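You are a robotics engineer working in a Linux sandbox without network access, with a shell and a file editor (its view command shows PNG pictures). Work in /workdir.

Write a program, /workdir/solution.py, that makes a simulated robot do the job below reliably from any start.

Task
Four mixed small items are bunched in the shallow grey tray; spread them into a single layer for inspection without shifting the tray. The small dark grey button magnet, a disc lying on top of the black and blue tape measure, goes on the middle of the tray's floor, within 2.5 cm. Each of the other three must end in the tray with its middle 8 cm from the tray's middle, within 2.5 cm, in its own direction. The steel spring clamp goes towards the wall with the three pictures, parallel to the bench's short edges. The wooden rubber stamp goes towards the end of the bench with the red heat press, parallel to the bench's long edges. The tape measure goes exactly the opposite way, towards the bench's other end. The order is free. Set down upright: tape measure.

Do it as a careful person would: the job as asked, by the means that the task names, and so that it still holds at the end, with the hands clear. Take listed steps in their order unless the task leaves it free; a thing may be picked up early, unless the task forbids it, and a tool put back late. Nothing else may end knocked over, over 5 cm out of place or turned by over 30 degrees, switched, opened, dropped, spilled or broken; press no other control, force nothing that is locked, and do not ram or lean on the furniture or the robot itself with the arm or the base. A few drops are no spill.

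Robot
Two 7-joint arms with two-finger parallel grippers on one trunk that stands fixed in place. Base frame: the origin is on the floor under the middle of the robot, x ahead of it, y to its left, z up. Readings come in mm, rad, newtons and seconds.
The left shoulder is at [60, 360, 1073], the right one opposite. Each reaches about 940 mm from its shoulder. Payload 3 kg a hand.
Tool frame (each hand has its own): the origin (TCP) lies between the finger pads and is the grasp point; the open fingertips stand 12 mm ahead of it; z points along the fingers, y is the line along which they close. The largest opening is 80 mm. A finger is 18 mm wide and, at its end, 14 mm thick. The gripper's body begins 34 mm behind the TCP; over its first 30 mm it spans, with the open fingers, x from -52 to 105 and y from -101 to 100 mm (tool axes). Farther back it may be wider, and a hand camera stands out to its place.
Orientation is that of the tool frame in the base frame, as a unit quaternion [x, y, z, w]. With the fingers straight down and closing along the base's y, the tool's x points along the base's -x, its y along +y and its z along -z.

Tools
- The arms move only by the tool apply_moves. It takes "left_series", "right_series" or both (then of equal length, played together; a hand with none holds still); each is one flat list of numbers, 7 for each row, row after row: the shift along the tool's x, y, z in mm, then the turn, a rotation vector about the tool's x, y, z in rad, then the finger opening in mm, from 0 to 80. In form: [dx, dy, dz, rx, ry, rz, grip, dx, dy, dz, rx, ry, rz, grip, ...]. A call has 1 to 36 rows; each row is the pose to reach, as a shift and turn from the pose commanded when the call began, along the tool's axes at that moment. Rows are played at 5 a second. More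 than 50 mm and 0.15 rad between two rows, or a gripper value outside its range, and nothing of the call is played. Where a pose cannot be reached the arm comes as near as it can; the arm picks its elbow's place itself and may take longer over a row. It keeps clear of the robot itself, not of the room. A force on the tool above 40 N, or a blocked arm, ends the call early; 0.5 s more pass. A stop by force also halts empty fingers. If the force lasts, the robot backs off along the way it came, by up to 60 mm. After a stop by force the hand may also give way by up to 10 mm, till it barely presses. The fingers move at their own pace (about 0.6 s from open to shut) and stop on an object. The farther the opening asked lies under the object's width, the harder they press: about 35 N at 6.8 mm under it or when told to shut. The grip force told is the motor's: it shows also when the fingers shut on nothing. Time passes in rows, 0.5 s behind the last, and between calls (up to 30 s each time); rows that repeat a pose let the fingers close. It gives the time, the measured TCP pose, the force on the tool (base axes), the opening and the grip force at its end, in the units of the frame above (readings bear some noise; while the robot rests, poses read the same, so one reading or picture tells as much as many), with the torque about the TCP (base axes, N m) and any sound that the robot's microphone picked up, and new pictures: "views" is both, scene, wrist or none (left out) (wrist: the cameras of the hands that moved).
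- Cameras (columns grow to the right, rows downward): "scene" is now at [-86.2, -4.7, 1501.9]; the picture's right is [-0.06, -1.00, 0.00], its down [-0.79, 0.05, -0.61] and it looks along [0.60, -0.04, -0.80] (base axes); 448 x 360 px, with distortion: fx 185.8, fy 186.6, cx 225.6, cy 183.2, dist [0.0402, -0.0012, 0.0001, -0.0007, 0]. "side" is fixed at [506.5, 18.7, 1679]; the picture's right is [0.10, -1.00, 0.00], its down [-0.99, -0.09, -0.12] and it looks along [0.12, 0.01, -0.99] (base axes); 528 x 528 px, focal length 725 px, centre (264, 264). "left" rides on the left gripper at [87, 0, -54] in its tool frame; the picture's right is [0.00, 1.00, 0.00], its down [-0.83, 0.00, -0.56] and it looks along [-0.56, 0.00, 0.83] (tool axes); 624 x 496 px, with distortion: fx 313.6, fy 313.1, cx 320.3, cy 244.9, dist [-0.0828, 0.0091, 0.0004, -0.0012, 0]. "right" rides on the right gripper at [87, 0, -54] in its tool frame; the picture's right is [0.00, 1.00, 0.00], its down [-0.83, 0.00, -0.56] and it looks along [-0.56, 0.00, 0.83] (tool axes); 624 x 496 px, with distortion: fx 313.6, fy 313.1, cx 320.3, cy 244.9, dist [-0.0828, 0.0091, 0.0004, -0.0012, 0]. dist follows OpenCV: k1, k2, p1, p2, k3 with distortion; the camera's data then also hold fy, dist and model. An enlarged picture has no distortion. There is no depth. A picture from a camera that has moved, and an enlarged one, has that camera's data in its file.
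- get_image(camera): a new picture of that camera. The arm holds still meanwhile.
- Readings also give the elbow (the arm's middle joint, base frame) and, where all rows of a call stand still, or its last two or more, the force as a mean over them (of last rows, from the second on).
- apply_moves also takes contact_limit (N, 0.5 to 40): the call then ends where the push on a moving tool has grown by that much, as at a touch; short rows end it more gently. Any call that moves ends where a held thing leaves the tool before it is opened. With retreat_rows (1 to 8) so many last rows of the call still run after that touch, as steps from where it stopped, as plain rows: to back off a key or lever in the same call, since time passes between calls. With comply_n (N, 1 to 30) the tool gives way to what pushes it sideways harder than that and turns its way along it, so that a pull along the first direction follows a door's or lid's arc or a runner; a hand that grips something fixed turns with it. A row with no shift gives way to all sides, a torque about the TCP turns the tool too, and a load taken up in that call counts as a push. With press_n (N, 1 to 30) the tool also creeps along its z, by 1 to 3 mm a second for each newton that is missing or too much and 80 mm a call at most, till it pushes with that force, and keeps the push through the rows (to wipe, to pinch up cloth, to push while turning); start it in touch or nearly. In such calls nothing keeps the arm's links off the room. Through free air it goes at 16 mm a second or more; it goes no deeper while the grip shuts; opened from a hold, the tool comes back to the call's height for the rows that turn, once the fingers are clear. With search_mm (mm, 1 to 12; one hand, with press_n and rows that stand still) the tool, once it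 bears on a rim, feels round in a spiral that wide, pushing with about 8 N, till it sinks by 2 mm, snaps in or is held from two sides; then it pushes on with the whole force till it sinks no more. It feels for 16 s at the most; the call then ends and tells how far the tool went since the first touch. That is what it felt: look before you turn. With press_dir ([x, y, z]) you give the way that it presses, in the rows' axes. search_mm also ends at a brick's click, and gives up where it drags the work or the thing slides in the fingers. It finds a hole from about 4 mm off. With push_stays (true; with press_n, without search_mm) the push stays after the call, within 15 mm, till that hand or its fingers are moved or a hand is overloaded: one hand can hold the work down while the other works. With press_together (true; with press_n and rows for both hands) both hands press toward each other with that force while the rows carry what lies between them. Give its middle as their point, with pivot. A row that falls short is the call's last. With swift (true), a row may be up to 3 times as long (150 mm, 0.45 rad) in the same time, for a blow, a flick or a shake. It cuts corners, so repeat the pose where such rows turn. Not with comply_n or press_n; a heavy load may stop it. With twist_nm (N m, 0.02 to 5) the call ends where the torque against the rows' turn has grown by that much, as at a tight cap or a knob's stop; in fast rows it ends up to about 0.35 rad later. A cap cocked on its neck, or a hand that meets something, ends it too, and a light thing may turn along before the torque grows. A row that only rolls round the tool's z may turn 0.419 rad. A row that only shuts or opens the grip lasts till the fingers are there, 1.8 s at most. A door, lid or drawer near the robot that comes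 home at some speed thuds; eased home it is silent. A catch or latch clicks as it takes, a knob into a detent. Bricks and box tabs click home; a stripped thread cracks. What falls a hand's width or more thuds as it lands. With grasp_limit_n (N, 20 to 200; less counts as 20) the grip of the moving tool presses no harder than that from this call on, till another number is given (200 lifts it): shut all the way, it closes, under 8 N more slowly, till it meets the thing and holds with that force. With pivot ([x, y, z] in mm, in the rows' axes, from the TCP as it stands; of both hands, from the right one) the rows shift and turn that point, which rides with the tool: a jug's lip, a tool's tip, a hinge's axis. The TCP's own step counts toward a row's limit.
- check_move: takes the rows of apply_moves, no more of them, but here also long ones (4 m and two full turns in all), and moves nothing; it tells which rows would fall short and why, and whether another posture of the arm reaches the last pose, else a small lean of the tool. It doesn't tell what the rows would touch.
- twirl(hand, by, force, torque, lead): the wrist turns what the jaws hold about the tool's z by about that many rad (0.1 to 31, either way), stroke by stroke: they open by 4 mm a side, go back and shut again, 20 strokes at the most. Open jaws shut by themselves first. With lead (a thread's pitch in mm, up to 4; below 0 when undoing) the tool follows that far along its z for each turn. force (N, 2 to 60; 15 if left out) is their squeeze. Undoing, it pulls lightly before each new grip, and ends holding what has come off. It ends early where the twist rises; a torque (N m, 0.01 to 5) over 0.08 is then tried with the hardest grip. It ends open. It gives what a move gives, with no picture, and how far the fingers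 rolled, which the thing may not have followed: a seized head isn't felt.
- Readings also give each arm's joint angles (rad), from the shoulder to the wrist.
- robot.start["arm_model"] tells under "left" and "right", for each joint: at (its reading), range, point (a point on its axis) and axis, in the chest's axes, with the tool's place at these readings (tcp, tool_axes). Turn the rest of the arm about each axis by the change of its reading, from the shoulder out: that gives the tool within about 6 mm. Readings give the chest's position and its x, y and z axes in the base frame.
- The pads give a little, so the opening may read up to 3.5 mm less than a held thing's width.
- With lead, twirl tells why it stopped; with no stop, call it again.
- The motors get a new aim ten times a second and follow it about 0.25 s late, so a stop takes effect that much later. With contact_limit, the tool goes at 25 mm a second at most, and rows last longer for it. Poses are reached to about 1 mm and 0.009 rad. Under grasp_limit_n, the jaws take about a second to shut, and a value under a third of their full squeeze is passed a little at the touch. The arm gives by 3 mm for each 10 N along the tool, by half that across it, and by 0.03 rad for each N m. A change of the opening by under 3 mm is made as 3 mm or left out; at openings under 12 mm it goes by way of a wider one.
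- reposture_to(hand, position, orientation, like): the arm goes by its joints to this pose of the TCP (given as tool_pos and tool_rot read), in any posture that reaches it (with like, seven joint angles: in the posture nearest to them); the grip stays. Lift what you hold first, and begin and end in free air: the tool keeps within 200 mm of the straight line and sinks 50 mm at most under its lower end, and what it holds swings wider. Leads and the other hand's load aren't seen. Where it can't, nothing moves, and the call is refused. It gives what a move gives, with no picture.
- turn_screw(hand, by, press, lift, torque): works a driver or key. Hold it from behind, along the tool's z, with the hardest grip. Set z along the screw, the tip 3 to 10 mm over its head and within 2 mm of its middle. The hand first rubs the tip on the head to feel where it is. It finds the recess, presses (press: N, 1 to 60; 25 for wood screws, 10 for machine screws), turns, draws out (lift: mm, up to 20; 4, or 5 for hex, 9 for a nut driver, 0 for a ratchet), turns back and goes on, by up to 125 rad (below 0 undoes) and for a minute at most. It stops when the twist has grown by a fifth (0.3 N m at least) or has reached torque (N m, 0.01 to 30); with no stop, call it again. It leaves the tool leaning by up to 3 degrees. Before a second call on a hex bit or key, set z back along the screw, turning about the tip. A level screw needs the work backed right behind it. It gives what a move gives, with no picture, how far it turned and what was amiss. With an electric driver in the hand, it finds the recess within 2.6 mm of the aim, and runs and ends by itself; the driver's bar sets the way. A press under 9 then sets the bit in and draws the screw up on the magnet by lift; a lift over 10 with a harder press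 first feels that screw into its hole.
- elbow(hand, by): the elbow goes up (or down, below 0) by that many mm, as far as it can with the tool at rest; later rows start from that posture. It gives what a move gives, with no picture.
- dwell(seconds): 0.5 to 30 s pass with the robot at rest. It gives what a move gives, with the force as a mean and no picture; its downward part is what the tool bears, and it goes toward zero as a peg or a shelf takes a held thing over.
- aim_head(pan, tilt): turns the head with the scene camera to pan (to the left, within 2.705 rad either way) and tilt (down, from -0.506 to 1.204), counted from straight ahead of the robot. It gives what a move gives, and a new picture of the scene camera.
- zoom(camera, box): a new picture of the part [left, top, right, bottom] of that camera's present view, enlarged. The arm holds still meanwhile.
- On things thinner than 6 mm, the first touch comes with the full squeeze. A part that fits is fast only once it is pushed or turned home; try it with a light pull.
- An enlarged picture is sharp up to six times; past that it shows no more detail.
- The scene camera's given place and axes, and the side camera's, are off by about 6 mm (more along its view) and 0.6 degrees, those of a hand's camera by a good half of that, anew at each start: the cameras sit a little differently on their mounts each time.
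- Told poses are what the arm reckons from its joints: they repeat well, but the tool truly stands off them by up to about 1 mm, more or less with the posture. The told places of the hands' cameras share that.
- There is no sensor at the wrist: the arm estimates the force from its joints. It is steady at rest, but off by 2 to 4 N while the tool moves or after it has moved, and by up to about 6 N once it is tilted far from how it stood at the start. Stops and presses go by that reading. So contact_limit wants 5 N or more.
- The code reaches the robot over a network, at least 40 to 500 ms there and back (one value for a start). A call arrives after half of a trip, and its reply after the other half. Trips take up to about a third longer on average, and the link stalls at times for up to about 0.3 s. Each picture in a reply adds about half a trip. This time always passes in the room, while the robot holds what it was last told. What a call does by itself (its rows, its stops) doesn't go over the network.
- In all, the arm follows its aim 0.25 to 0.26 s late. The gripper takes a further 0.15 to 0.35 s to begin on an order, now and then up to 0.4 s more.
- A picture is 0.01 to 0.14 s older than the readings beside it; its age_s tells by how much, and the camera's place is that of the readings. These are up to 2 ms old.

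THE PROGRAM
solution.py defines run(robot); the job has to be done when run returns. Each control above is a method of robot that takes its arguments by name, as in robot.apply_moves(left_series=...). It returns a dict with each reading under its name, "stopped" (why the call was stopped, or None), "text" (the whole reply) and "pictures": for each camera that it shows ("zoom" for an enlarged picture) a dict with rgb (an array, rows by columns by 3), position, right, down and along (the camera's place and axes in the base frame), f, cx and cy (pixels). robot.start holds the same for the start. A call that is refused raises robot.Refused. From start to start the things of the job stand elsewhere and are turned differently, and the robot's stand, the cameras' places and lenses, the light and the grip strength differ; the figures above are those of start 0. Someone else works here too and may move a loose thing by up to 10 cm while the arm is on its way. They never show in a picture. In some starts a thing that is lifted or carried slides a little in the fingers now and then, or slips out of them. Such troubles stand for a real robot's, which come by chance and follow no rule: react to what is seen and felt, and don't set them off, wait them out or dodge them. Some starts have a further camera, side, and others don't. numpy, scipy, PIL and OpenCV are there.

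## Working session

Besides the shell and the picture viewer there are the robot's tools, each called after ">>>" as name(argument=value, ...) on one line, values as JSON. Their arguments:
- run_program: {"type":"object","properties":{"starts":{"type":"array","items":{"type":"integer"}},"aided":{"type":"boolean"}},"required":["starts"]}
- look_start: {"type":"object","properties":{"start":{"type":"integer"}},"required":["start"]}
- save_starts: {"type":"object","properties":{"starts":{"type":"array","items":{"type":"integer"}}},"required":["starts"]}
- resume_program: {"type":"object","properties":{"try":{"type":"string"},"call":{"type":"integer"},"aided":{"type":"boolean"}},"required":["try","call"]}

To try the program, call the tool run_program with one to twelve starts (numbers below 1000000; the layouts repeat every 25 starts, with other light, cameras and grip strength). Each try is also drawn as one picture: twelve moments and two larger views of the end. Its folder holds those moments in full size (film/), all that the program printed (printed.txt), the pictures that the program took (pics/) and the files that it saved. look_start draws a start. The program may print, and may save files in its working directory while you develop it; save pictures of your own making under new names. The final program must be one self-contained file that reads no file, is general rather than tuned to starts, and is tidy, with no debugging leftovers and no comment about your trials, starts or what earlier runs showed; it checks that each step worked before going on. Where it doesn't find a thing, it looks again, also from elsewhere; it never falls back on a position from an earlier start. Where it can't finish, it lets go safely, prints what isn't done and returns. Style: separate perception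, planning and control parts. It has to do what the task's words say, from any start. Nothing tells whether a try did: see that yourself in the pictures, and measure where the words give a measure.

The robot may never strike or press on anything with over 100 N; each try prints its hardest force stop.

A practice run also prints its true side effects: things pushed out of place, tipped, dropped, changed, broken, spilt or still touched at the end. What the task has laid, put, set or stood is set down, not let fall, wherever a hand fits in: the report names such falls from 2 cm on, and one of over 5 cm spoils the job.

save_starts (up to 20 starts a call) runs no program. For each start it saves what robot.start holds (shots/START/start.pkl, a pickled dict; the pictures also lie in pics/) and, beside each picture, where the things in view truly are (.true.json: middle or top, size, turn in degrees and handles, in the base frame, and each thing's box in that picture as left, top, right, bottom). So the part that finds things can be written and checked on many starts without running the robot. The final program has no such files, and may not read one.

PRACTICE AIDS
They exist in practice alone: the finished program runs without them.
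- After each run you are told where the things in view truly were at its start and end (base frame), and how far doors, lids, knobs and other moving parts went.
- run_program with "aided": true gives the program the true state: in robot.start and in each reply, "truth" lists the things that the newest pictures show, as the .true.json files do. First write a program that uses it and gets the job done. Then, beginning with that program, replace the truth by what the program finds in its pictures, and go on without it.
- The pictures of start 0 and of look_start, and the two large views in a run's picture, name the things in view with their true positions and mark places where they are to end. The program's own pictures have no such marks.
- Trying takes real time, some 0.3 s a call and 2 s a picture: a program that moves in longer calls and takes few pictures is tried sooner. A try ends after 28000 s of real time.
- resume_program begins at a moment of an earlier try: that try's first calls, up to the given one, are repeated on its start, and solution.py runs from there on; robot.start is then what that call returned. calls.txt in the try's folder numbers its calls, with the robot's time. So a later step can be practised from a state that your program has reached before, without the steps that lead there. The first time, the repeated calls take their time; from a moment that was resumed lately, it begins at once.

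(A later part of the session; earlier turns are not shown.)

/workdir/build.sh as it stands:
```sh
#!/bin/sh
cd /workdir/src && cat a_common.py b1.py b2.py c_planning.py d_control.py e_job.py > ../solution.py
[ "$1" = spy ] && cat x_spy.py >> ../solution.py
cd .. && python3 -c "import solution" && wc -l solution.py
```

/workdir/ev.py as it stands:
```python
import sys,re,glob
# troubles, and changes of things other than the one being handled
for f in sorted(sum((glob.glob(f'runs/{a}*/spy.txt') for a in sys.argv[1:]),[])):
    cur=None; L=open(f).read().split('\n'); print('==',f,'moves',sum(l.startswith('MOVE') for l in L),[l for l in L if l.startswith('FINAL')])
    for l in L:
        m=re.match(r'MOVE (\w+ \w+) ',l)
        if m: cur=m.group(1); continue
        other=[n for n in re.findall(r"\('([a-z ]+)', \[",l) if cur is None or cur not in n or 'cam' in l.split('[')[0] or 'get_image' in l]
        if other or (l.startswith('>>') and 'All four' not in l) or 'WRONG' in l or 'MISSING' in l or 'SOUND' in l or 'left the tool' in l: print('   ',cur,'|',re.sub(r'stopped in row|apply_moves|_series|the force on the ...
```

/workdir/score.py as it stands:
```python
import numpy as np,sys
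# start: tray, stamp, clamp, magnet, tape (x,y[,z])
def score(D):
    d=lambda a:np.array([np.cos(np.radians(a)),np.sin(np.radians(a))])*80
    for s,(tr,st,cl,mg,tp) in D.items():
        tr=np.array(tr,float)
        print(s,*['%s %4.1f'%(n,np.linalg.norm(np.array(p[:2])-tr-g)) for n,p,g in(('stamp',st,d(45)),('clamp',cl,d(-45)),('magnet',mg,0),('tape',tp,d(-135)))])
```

```bash
cd /workdir && ./build.sh && cmp solution.py final_backup.py && cmp solution.py runs/016_start712/solution.py && echo "final restored, identical to the file of the 24 tries"; grep -c -i "spy\|truth\|pickle" solution.py; python3 ev.py 017 | cut -c1-260; echo; awk '/MOVE tape/{p=1} p' runs/017_start708/spy.txt | cut -c1-260 | head -40
```

```text
1361 solution.py
final restored, identical to the file of the 24 tries
0
== runs/017_start701/spy.txt moves 4 ["FINAL {' stamp': (2.1, 0), ' clamp': (9.3, 0), 'magnet': (2.2, 0), 'easure': (3.4, 1)}"]
== runs/017_start704/spy.txt moves 4 ["FINAL {' stamp': (1.7, 0), ' clamp': (12.8, 0), 'magnet': (2.0, 0), 'easure': (1.5, 1)}"]
== runs/017_start708/spy.txt moves 5 ["FINAL {' stamp': (0.7, 0), ' clamp': (12.6, 0), 'magnet': (1.0, 0), 'easure': (1.5, 1)}"]
    tape measure | >> tape measure: it touched something too soon, and was taken back; looking again
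    tape measure | #69 t=146.8  right [[594.0, -28.0, 810.5]] [32.2]   [('steel spring clamp', [718.0, -90.0, 773.0], -134.0, 0)]
== runs/017_start712/spy.txt moves 4 ["FINAL {' stamp': (1.7, 0), ' clamp': (7.2, 0), 'magnet': (1.0, 0), 'easure': (2.8, 1)}"]
== runs/017_start721/spy.txt moves 4 ["FINAL {' stamp': (0.7, 0), ' clamp': (11.9, 0), 'magnet': (4.1, 0), 'easure': (2.8, 1)}"]
    button magnet | #44 t=109.9  right [[663.4, 13.0, 843.5]] [15.8]   [('tape measure', [660.0, 12.0, 797.0], -136.0, 1)]
== runs/017_start723/spy.txt moves 4 ["FINAL {' stamp': (0.6, 0), ' clamp': (7.1, 0), 'magnet': (3.6, 0), 'easure': (2.8, 1)}"]

MOVE tape measure right goal pick [592. -30. 810.] place [618. -91. 810.] head 225>225 pitch 0 lift 12 cost 0.41 stretch [178. 185.]
  refit tape measure edges 0.93 visible 1.00 colour 1.06
  aimed [ 1.6  1.8 -0.   1.2]
     #52 t=115.3 apply_moves right_series [[594.5, -28.9, 823.2]] [31.9]   [('tape measure', [594.0, -29.0, 797.0], -135.0, 1)]
     #53 t=118.7 apply_moves right_series contact_limit [[614.4, -81.9, 823.3]] [31.9]  stopped in row 14 (right hand): the force on the tool changed by as much as [('tape measure', [613.0, -82.0, 798.0], -135.0, 0)]
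     #54 t=119.7 apply_moves right_series contact_limit [[619.0, -89.9, 823.2]] [31.9]   [('tape measure', [618.0, -90.0, 797.0], -136.0, 0)]
     #55 t=120.9 apply_moves right_series contact_limit [[619.1, -90.7, 823.3]] [31.9]  stopped in row 3 (right hand): the force on the tool changed by as much as  []
     #56 t=122.7 apply_moves right_series contact_limit [[619.5, -90.0, 823.4]] [31.9]  stopped in row 6 (right hand): the force on the tool changed by as much as  []
     #57 t=123.9 apply_moves right_series [[619.6, -90.0, 835.1]] [31.9]   [('tape measure', [619.0, -90.0, 810.0], -136.0, 1)]
     #58 t=127.3 apply_moves right_series contact_limit [[593.4, -28.3, 835.5]] [31.9]   [('tape measure', [592.0, -29.0, 810.0], -134.0, 0)]
     #59 t=129.2 apply_moves right_series contact_limit [[594.1, -27.8, 823.4]] [31.9]  stopped in row 6 (right hand): the force on the tool changed by as much as  [('tape measure', [593.0, -28.0, 798.0], -134.0, 0)]
     #60 t=130.8 apply_moves right_series contact_limit [[594.1, -27.8, 823.3]] [31.9]  stopped in row 5 (right hand): the force on the tool changed by as much as  []
>> tape measure: it touched something too soon, and was taken back; looking again
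  survey #65 [' stamp 1.2,-0.6', ' clamp 0.7,-1.8', 'magnet 1.0,-1.0', 'easure 0.3,-1.5'] miss {' stamp': 63.1, 'easure': 66.2, ' clamp': 7.7, 'magnet': 1.3}
MOVE tape measure right goal pick [593. -29. 810.] place [618. -91. 810.] head 226>226 pitch 0 lift 12 cost 0.41 stretch [177. 185.]
  refit tape measure edges 0.90 visible 1.00 colour 1.05
  aimed [ 1.4  1.8 -0.   0.8]
     #69 t=146.8 apply_moves right_series [[594.0, -28.0, 810.5]] [32.2]   [('steel spring clamp', [718.0, -90.0, 773.0], -134.0, 0)]
     #70 t=148.0 apply_moves right_series [[594.6, -27.8, 822.0]] [32.2]   [('tape measure', [593.0, -28.0, 809.0], -134.0, 0)]
     #71 t=151.4 apply_moves right_series contact_limit [[618.2, -90.7, 822.4]] [32.2]   [('tape measure', [617.0, -91.0, 809.0], -134.0, 1)]
     #72 t=152.4 apply_moves right_series contact_limit [[618.2, -90.7, 814.8]] [32.2]   [('tape measure', [617.0, -91.0, 802.0], -134.0, 1)]
     #73 t=154.2 apply_moves right_series contact_limit [[618.1, -91.1, 810.5]] [32.2]  stopped in row 6 (right hand): the force on the tool changed by as much as  [('tape measure', [617.0, -91.0, 798.0], -134.0, 0)]
  survey #78 [' stamp 1.8,-0.4', ' clamp 1.1,-1.8', 'magnet 1.3,-1.1', 'easure 0.9,-1.3'] miss {' stamp': 62.7, 'easure': 1.5, ' clamp': 12.3, 'magnet': 1.6}
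MOVE rubber stamp right goal pick [676.  52. 825.] place [731.  22. 825.] head 378>378 pitch 0 lift 12 cost 0.40 stretch [65. 33.]
  refit rubber stamp edges 0.49 visible 1.00 colour 1.08
  aimed [-0.8 -1.1 -0.   0. ]
     #83 t=174.4 apply_moves right_series [[675.1, 50.2, 837.6]] [29.3]   [('rubber stamp', [675.0, 51.0, 815.0], -135.0, 0)]
     #84 t=177.6 apply_moves right_series contact_limit [[730.6, 21.7, 836.8]] [29.3]   [('rubber stamp', [730.0, 23.0, 814.0], -135.0, 1)]
     #85 t=178.6 apply_moves right_series contact_limit [[731.4, 22.8, 830.0]] [29.3]   [('rubber stamp', [731.0, 23.0, 807.0], -135.0, 0)]
     #86 t=180.9 apply_moves right_series contact_limit [[732.2, 22.9, 825.8]] [29.3]  stopped in row 8 (right hand): the force on the tool changed by as much as  [('rubber stamp', [731.0, 24.0, 803.0], -135.0, 1)]
  survey #91 [' stamp 1.0,-0.3', ' clamp 0.7,-1.2', 'magnet 0.9,-0.6', 'easure 0.8,-0.9'] miss {' stamp': 0.8, 'easure': 1.1, ' clamp': 12.6, 'magnet': 1.4}
>> All four items lie at their places.
FINAL {' stamp': (0.7, 0), ' clamp': (12.6, 0), 'magnet': (1.0, 0), 'easure': (1.5, 1)}
```

>>> run_program(starts=[724,725,726,727,728,729,730,731,732,733,734,735])

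```text
start 724: the program ran to its end; ended at 148 s after 73 calls; force stops 0; side effects: none; picture: runs/018_start724/film.png
truly, at the start (base frame, mm): rubber stamp middle [798.0, 37.0, 803.0], turned -135.0 degrees; tray for finished work top [798.0, -48.0, 764.0], turned -135.0 degrees; steel spring clamp middle [762.0, -83.0, 773.0], turned -135.0 degrees; button magnet middle [717.0, -42.0, 833.0], turned -137.0 degrees; tape measure middle [716.0, -44.0, 797.0], turned -135.0 degrees; tray for finished work middle [798.0, -48.0, 777.0], turned -135.0 degrees; press plug middle [1001.0, 131.0, 814.0], turned 135.0 degrees; clamp arm middle [777.0, -98.0, 773.0], turned to 0.0 degrees (shut -32.0, open 0.0)
truly, at the end (base frame, mm): rubber stamp middle [853.0, 10.0, 803.0], turned -134.0 degrees; tray for finished work top [798.0, -48.0, 764.0], turned -135.0 degrees; steel spring clamp middle [845.0, -101.0, 773.0], turned -134.0 degrees; button magnet middle [798.0, -48.0, 766.0], turned -153.0 degrees; tape measure middle [741.0, -105.0, 797.0], turned -135.0 degrees
truly, parts that move: clamp arm turns from -32 (shut) to 0 (open) degrees: 0 at the start, 0 to 0 on the way, 0 at the end
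All four items lie at their places.

start 725: the program ran to its end; ended at 183 s after 74 calls; force stops 0; side effects: none; picture: runs/018_start725/film.png
truly, at the start (base frame, mm): rubber stamp middle [705.0, 130.0, 803.0], turned -135.0 degrees; tray for finished work top [705.0, 45.0, 764.0], turned -135.0 degrees; steel spring clamp middle [669.0, 10.0, 773.0], turned -135.0 degrees; button magnet middle [624.0, 50.0, 833.0], turned -137.0 degrees; tape measure middle [623.0, 49.0, 797.0], turned -135.0 degrees; clamp arm middle [685.0, -6.0, 773.0], turned to 0.0 degrees (shut -32.0, open 0.0); tray for finished work middle [705.0, 45.0, 777.0], turned -135.0 degrees
truly, at the end (base frame, mm): rubber stamp middle [764.0, 99.0, 803.0], turned -135.0 degrees; tray for finished work top [705.0, 45.0, 764.0], turned -135.0 degrees; steel spring clamp middle [755.0, -7.0, 773.0], turned -138.0 degrees; button magnet middle [707.0, 46.0, 766.0], turned -137.0 degrees; tape measure middle [648.0, -13.0, 797.0], turned -136.0 degrees
truly, parts that move: clamp arm turns from -32 (shut) to 0 (open) degrees: 0 at the start, 0 to 0 on the way, 0 at the end
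All four items lie at their places.

start 726: the program ran to its end; ended at 166 s after 73 calls; force stops 0; side effects: none; picture: runs/018_start726/film.png
truly, at the start (base frame, mm): rubber stamp middle [785.0, 50.0, 803.0], turned -135.0 degrees; tray for finished work top [785.0, -35.0, 764.0], turned -135.0 degrees; steel spring clamp middle [749.0, -70.0, 773.0], turned -135.0 degrees; button magnet middle [704.0, -29.0, 833.0], turned -137.0 degrees; tape measure middle [703.0, -31.0, 797.0], turned -135.0 degrees; clamp arm middle [764.0, -85.0, 773.0], turned to 0.0 degrees (shut -32.0, open 0.0); tray for finished work middle [785.0, -35.0, 777.0], turned -135.0 degrees
truly, at the end (base frame, mm): rubber stamp middle [841.0, 21.0, 803.0], turned -135.0 degrees; tray for finished work top [785.0, -35.0, 764.0], turned -135.0 degrees; steel spring clamp middle [835.0, -89.0, 773.0], turned -135.0 degrees; button magnet middle [784.0, -37.0, 766.0], turned -152.0 degrees; tape measure middle [726.0, -93.0, 797.0], turned -135.0 degrees
truly, parts that move: clamp arm turns from -32 (shut) to 0 (open) degrees: 0 at the start, 0 to 0 on the way, 0 at the end
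All four items lie at their places.

start 727: the program ran to its end; ended at 149 s after 74 calls; force stops 0; side effects: none; picture: runs/018_start727/film.png
truly, at the start (base frame, mm): rubber stamp middle [659.0, 37.0, 803.0], turned -135.0 degrees; tray for finished work top [659.0, -48.0, 764.0], turned -135.0 degrees; steel spring clamp middle [623.0, -83.0, 773.0], turned -135.0 degrees; button magnet middle [578.0, -42.0, 833.0], turned -137.0 degrees; tape measure middle [577.0, -44.0, 797.0], turned -135.0 degrees; clamp arm middle [639.0, -98.0, 773.0], turned to 0.0 degrees (shut -32.0, open 0.0); tray for finished work middle [659.0, -48.0, 777.0], turned -135.0 degrees
truly, at the end (base frame, mm): rubber stamp middle [716.0, 8.0, 803.0], turned -135.0 degrees; tray for finished work top [659.0, -48.0, 764.0], turned -135.0 degrees; steel spring clamp middle [709.0, -99.0, 773.0], turned -133.0 degrees; button magnet middle [659.0, -47.0, 766.0], turned -137.0 degrees; tape measure middle [599.0, -106.0, 797.0], turned -135.0 degrees
truly, parts that move: clamp arm turns from -32 (shut) to 0 (open) degrees: 0 at the start, 0 to 0 on the way, 0 at the end
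All four items lie at their places.

start 728: the program ran to its end; ended at 153 s after 73 calls; force stops 0; side effects: none; picture: runs/018_start728/film.png
truly, at the start (base frame, mm): rubber stamp middle [689.0, 138.0, 803.0], turned -135.0 degrees; tray for finished work top [689.0, 53.0, 764.0], turned -135.0 degrees; steel spring clamp middle [654.0, 18.0, 773.0], turned -135.0 degrees; button magnet middle [609.0, 59.0, 833.0], turned -137.0 degrees; tape measure middle [608.0, 57.0, 797.0], turned -135.0 degrees; clamp arm middle [669.0, 3.0, 773.0], turned to 0.0 degrees (shut -32.0, open 0.0); tray for finished work middle [689.0, 53.0, 777.0], turned -135.0 degrees
truly, at the end (base frame, mm): rubber stamp middle [747.0, 109.0, 803.0], turned -135.0 degrees; tray for finished work top [690.0, 53.0, 764.0], turned -135.0 degrees; steel spring clamp middle [734.0, 3.0, 773.0], turned -135.0 degrees; button magnet middle [691.0, 54.0, 766.0], turned -137.0 degrees; tape measure middle [632.0, -5.0, 797.0], turned -136.0 degrees
truly, parts that move: clamp arm turns from -32 (shut) to 0 (open) degrees: 0 at the start, 0 to 0 on the way, 0 at the end
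All four items lie at their places.

start 729: the program ran to its end; ended at 175 s after 73 calls; force stops 0; side effects: none; picture: runs/018_start729/film.png
truly, at the start (base frame, mm): rubber stamp middle [687.0, 148.0, 803.0], turned -135.0 degrees; tray for finished work top [687.0, 63.0, 764.0], turned -135.0 degrees; steel spring clamp middle [651.0, 28.0, 773.0], turned -135.0 degrees; button magnet middle [606.0, 69.0, 833.0], turned -137.0 degrees; tape measure middle [605.0, 67.0, 797.0], turned -135.0 degrees; clamp arm middle [666.0, 13.0, 773.0], turned to 0.0 degrees (shut -32.0, open 0.0); tray for finished work middle [687.0, 63.0, 777.0], turned -135.0 degrees
truly, at the end (base frame, mm): rubber stamp middle [743.0, 119.0, 803.0], turned -135.0 degrees; tray for finished work top [687.0, 63.0, 764.0], turned -135.0 degrees; steel spring clamp middle [736.0, 12.0, 773.0], turned -134.0 degrees; button magnet middle [685.0, 62.0, 766.0], turned -139.0 degrees; tape measure middle [630.0, 6.0, 797.0], turned -134.0 degrees
truly, parts that move: clamp arm turns from -32 (shut) to 0 (open) degrees: 0 at the start, 0 to 0 on the way, 0 at the end
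All four items lie at their places.

start 730: the program ran to its end; ended at 153 s after 74 calls; force stops 0; side effects: none; picture: runs/018_start730/film.png
truly, at the start (base frame, mm): rubber stamp middle [706.0, 14.0, 803.0], turned -135.0 degrees; tray for finished work top [706.0, -71.0, 764.0], turned -135.0 degrees; steel spring clamp middle [671.0, -106.0, 773.0], turned -135.0 degrees; button magnet middle [626.0, -66.0, 833.0], turned -137.0 degrees; tape measure middle [625.0, -67.0, 797.0], turned -135.0 degrees; clamp arm middle [686.0, -122.0, 773.0], turned to 0.0 degrees (shut -32.0, open 0.0); tray for finished work middle [706.0, -71.0, 777.0], turned -135.0 degrees
truly, at the end (base frame, mm): rubber stamp middle [765.0, -16.0, 803.0], turned -136.0 degrees; tray for finished work top [707.0, -71.0, 764.0], turned -135.0 degrees; steel spring clamp middle [758.0, -124.0, 773.0], turned -135.0 degrees; button magnet middle [705.0, -72.0, 766.0], turned -137.0 degrees; tape measure middle [648.0, -129.0, 797.0], turned -135.0 degrees
truly, parts that move: clamp arm turns from -32 (shut) to 0 (open) degrees: 0 at the start, 0 to 0 on the way, 0 at the end
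All four items lie at their places.

start 731: the program ran to its end; ended at 176 s after 73 calls; force stops 0; side effects: none; picture: runs/018_start731/film.png
truly, at the start (base frame, mm): rubber stamp middle [686.0, 148.0, 803.0], turned -135.0 degrees; tray for finished work top [686.0, 64.0, 764.0], turned -135.0 degrees; steel spring clamp middle [650.0, 29.0, 773.0], turned -135.0 degrees; button magnet middle [605.0, 69.0, 833.0], turned -137.0 degrees; tape measure middle [604.0, 67.0, 797.0], turned -135.0 degrees; clamp arm middle [665.0, 13.0, 773.0], turned to 0.0 degrees (shut -32.0, open 0.0); tray for finished work middle [686.0, 64.0, 777.0], turned -135.0 degrees
truly, at the end (base frame, mm): rubber stamp middle [743.0, 120.0, 803.0], turned -135.0 degrees; tray for finished work top [686.0, 64.0, 764.0], turned -135.0 degrees; steel spring clamp middle [731.0, 12.0, 773.0], turned -135.0 degrees; button magnet middle [686.0, 65.0, 766.0], turned -137.0 degrees; tape measure middle [628.0, 6.0, 797.0], turned -135.0 degrees
truly, parts that move: clamp arm turns from -32 (shut) to 0 (open) degrees: 0 at the start, 0 to 0 on the way, 0 at the end
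All four items lie at their places.

start 732: the program ran to its end; ended at 156 s after 75 calls; force stops 0; side effects: none; picture: runs/018_start732/film.png
truly, at the start (base frame, mm): rubber stamp middle [675.0, 160.0, 803.0], turned -135.0 degrees; tray for finished work top [675.0, 75.0, 764.0], turned -135.0 degrees; steel spring clamp middle [639.0, 40.0, 773.0], turned -135.0 degrees; button magnet middle [594.0, 81.0, 833.0], turned -137.0 degrees; tape measure middle [593.0, 79.0, 797.0], turned -135.0 degrees; clamp arm middle [654.0, 25.0, 773.0], turned to 0.0 degrees (shut -32.0, open 0.0); tray for finished work middle [675.0, 75.0, 777.0], turned -135.0 degrees
truly, at the end (base frame, mm): rubber stamp middle [732.0, 131.0, 803.0], turned -135.0 degrees; tray for finished work top [675.0, 75.0, 764.0], turned -135.0 degrees; steel spring clamp middle [723.0, 23.0, 773.0], turned -134.0 degrees; button magnet middle [677.0, 77.0, 766.0], turned -141.0 degrees; tape measure middle [618.0, 17.0, 797.0], turned -135.0 degrees
truly, parts that move: clamp arm turns from -32 (shut) to 0 (open) degrees: 0 at the start, 0 to 0 on the way, 0 at the end
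All four items lie at their places.

start 733: the program ran to its end; ended at 166 s after 74 calls; force stops 0; side effects: none; picture: runs/018_start733/film.png
truly, at the start (base frame, mm): rubber stamp middle [674.0, 52.0, 803.0], turned -135.0 degrees; tray for finished work top [674.0, -33.0, 764.0], turned -135.0 degrees; steel spring clamp middle [638.0, -68.0, 773.0], turned -135.0 degrees; button magnet middle [593.0, -27.0, 833.0], turned -137.0 degrees; tape measure middle [592.0, -29.0, 797.0], turned -135.0 degrees; clamp arm middle [653.0, -83.0, 773.0], turned to 0.0 degrees (shut -32.0, open 0.0); tray for finished work middle [674.0, -33.0, 777.0], turned -135.0 degrees
truly, at the end (base frame, mm): rubber stamp middle [732.0, 23.0, 803.0], turned -134.0 degrees; tray for finished work top [674.0, -33.0, 764.0], turned -135.0 degrees; steel spring clamp middle [725.0, -85.0, 773.0], turned -135.0 degrees; button magnet middle [674.0, -30.0, 766.0], turned -137.0 degrees; tape measure middle [614.0, -90.0, 797.0], turned -135.0 degrees
truly, parts that move: clamp arm turns from -32 (shut) to 0 (open) degrees: 0 at the start, 0 to 0 on the way, 0 at the end
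All four items lie at their places.

start 734: the program ran to its end; ended at 177 s after 73 calls; force stops 0; side effects: none; picture: runs/018_start734/film.png
truly, at the start (base frame, mm): rubber stamp middle [672.0, 92.0, 803.0], turned -135.0 degrees; tray for finished work top [672.0, 7.0, 764.0], turned -135.0 degrees; steel spring clamp middle [636.0, -28.0, 773.0], turned -135.0 degrees; button magnet middle [591.0, 13.0, 833.0], turned -137.0 degrees; tape measure middle [590.0, 11.0, 797.0], turned -135.0 degrees; clamp arm middle [651.0, -43.0, 773.0], turned to 0.0 degrees (shut -32.0, open 0.0); tray for finished work middle [672.0, 7.0, 777.0], turned -135.0 degrees; sunset transfer middle [923.0, -392.0, 760.0], its own corners [[945.0, -252.0, 760.0], [786.0, -429.0, 760.0], [900.0, -532.0, 760.0], [1060.0, -355.0, 760.0]], 100% lying open
truly, at the end (base frame, mm): rubber stamp middle [730.0, 61.0, 803.0], turned -136.0 degrees; tray for finished work top [672.0, 7.0, 764.0], turned -135.0 degrees; steel spring clamp middle [723.0, -43.0, 773.0], turned -138.0 degrees; button magnet middle [674.0, 9.0, 766.0], turned -139.0 degrees; tape measure middle [617.0, -48.0, 797.0], turned -135.0 degrees
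truly, parts that move: clamp arm turns from -32 (shut) to 0 (open) degrees: 0 at the start, 0 to 0 on the way, 0 at the end
All four items lie at their places.

start 735: the program ran to its end; ended at 160 s after 74 calls; force stops 0; side effects: none; picture: runs/018_start735/film.png
truly, at the start (base frame, mm): rubber stamp middle [685.0, 149.0, 803.0], turned -135.0 degrees; tray for finished work top [685.0, 64.0, 764.0], turned -135.0 degrees; steel spring clamp middle [649.0, 29.0, 773.0], turned -135.0 degrees; button magnet middle [604.0, 70.0, 833.0], turned -137.0 degrees; tape measure middle [604.0, 68.0, 797.0], turned -135.0 degrees; clamp arm middle [665.0, 14.0, 773.0], turned to 0.0 degrees (shut -32.0, open 0.0); tray for finished work middle [685.0, 64.0, 777.0], turned -135.0 degrees
truly, at the end (base frame, mm): rubber stamp middle [742.0, 121.0, 803.0], turned -135.0 degrees; tray for finished work top [685.0, 64.0, 764.0], turned -135.0 degrees; steel spring clamp middle [736.0, 13.0, 773.0], turned -135.0 degrees; button magnet middle [686.0, 66.0, 766.0], turned -137.0 degrees; tape measure middle [628.0, 7.0, 797.0], turned -134.0 degrees
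truly, parts that move: clamp arm turns from -32 (shut) to 0 (open) degrees: 0 at the start, 0 to 0 on the way, 0 at the end
All four items lie at their places.
```

```bash
cd /workdir && python3 - <<'E'
from score import score
score({724:((798,-48),(853,10),(845,-101),(798,-48),(741,-105)),
725:((705,45),(764,99),(755,-7),(707,46),(648,-13)),
726:((785,-35),(841,21),(835,-89),(784,-37),(726,-93)),
727:((659,-48),(716,8),(709,-99),(659,-47),(599,-106)),
728:((690,53),(747,109),(734,3),(691,54),(632,-5)),
729:((687,63),(743,119),(736,12),(685,62),(630,6)),
730:((707,-71),(765,-16),(758,-124),(705,-72),(648,-129)),
731:((686,64),(743,120),(731,12),(686,65),(628,6)),
732:((675,75),(732,131),(723,23),(677,77),(618,17)),
733:((674,-33),(732,23),(725,-85),(674,-30),(614,-90)),
734:((672,7),(730,61),(723,-43),(674,9),(617,-48)),
735:((685,64),(742,121),(736,13),(686,66),(628,7))})
E
cmp solution.py runs/018_start735/solution.py && echo "solution.py is the file that ran"; grep -H "looking again" runs/01[568]_start*/printed.txt | sed 's/runs.0.._start//;s/.printed.txt//'
```

```text
724 stamp  2.1 clamp 10.2 magnet  0.0 tape  0.6
725 stamp  3.5 clamp  8.0 magnet  2.2 tape  1.5
726 stamp  0.8 clamp  7.1 magnet  2.2 tape  2.8
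727 stamp  0.7 clamp  8.6 magnet  1.0 tape  3.7
728 stamp  0.7 clamp 14.2 magnet  1.4 tape  2.0
729 stamp  0.8 clamp  9.4 magnet  2.2 tape  0.6
730 stamp  2.1 clamp  6.6 magnet  2.2 tape  2.8
731 stamp  0.7 clamp 12.4 magnet  1.0 tape  2.0
732 stamp  0.7 clamp  9.7 magnet  2.8 tape  1.5
733 stamp  1.5 clamp  7.2 magnet  3.0 tape  3.5
734 stamp  2.9 clamp  8.6 magnet  2.8 tape  2.2
735 stamp  0.6 clamp  7.9 magnet  2.2 tape  0.6
solution.py is the file that ran
701:spring clamp: the hand met something on its way down, or missed it; looking again
704:rubber stamp: it touched something too soon, and was taken back; looking again
708:spring clamp: the hand met something on its way down, or missed it; looking again
712:tape measure: it touched something too soon, and was taken back; looking again
712:tape measure: it touched something too soon, and was taken back; looking again
721:spring clamp: the hand met something on its way down, or missed it; looking again
721:tape measure: it touched something too soon, and was taken back; looking again
```

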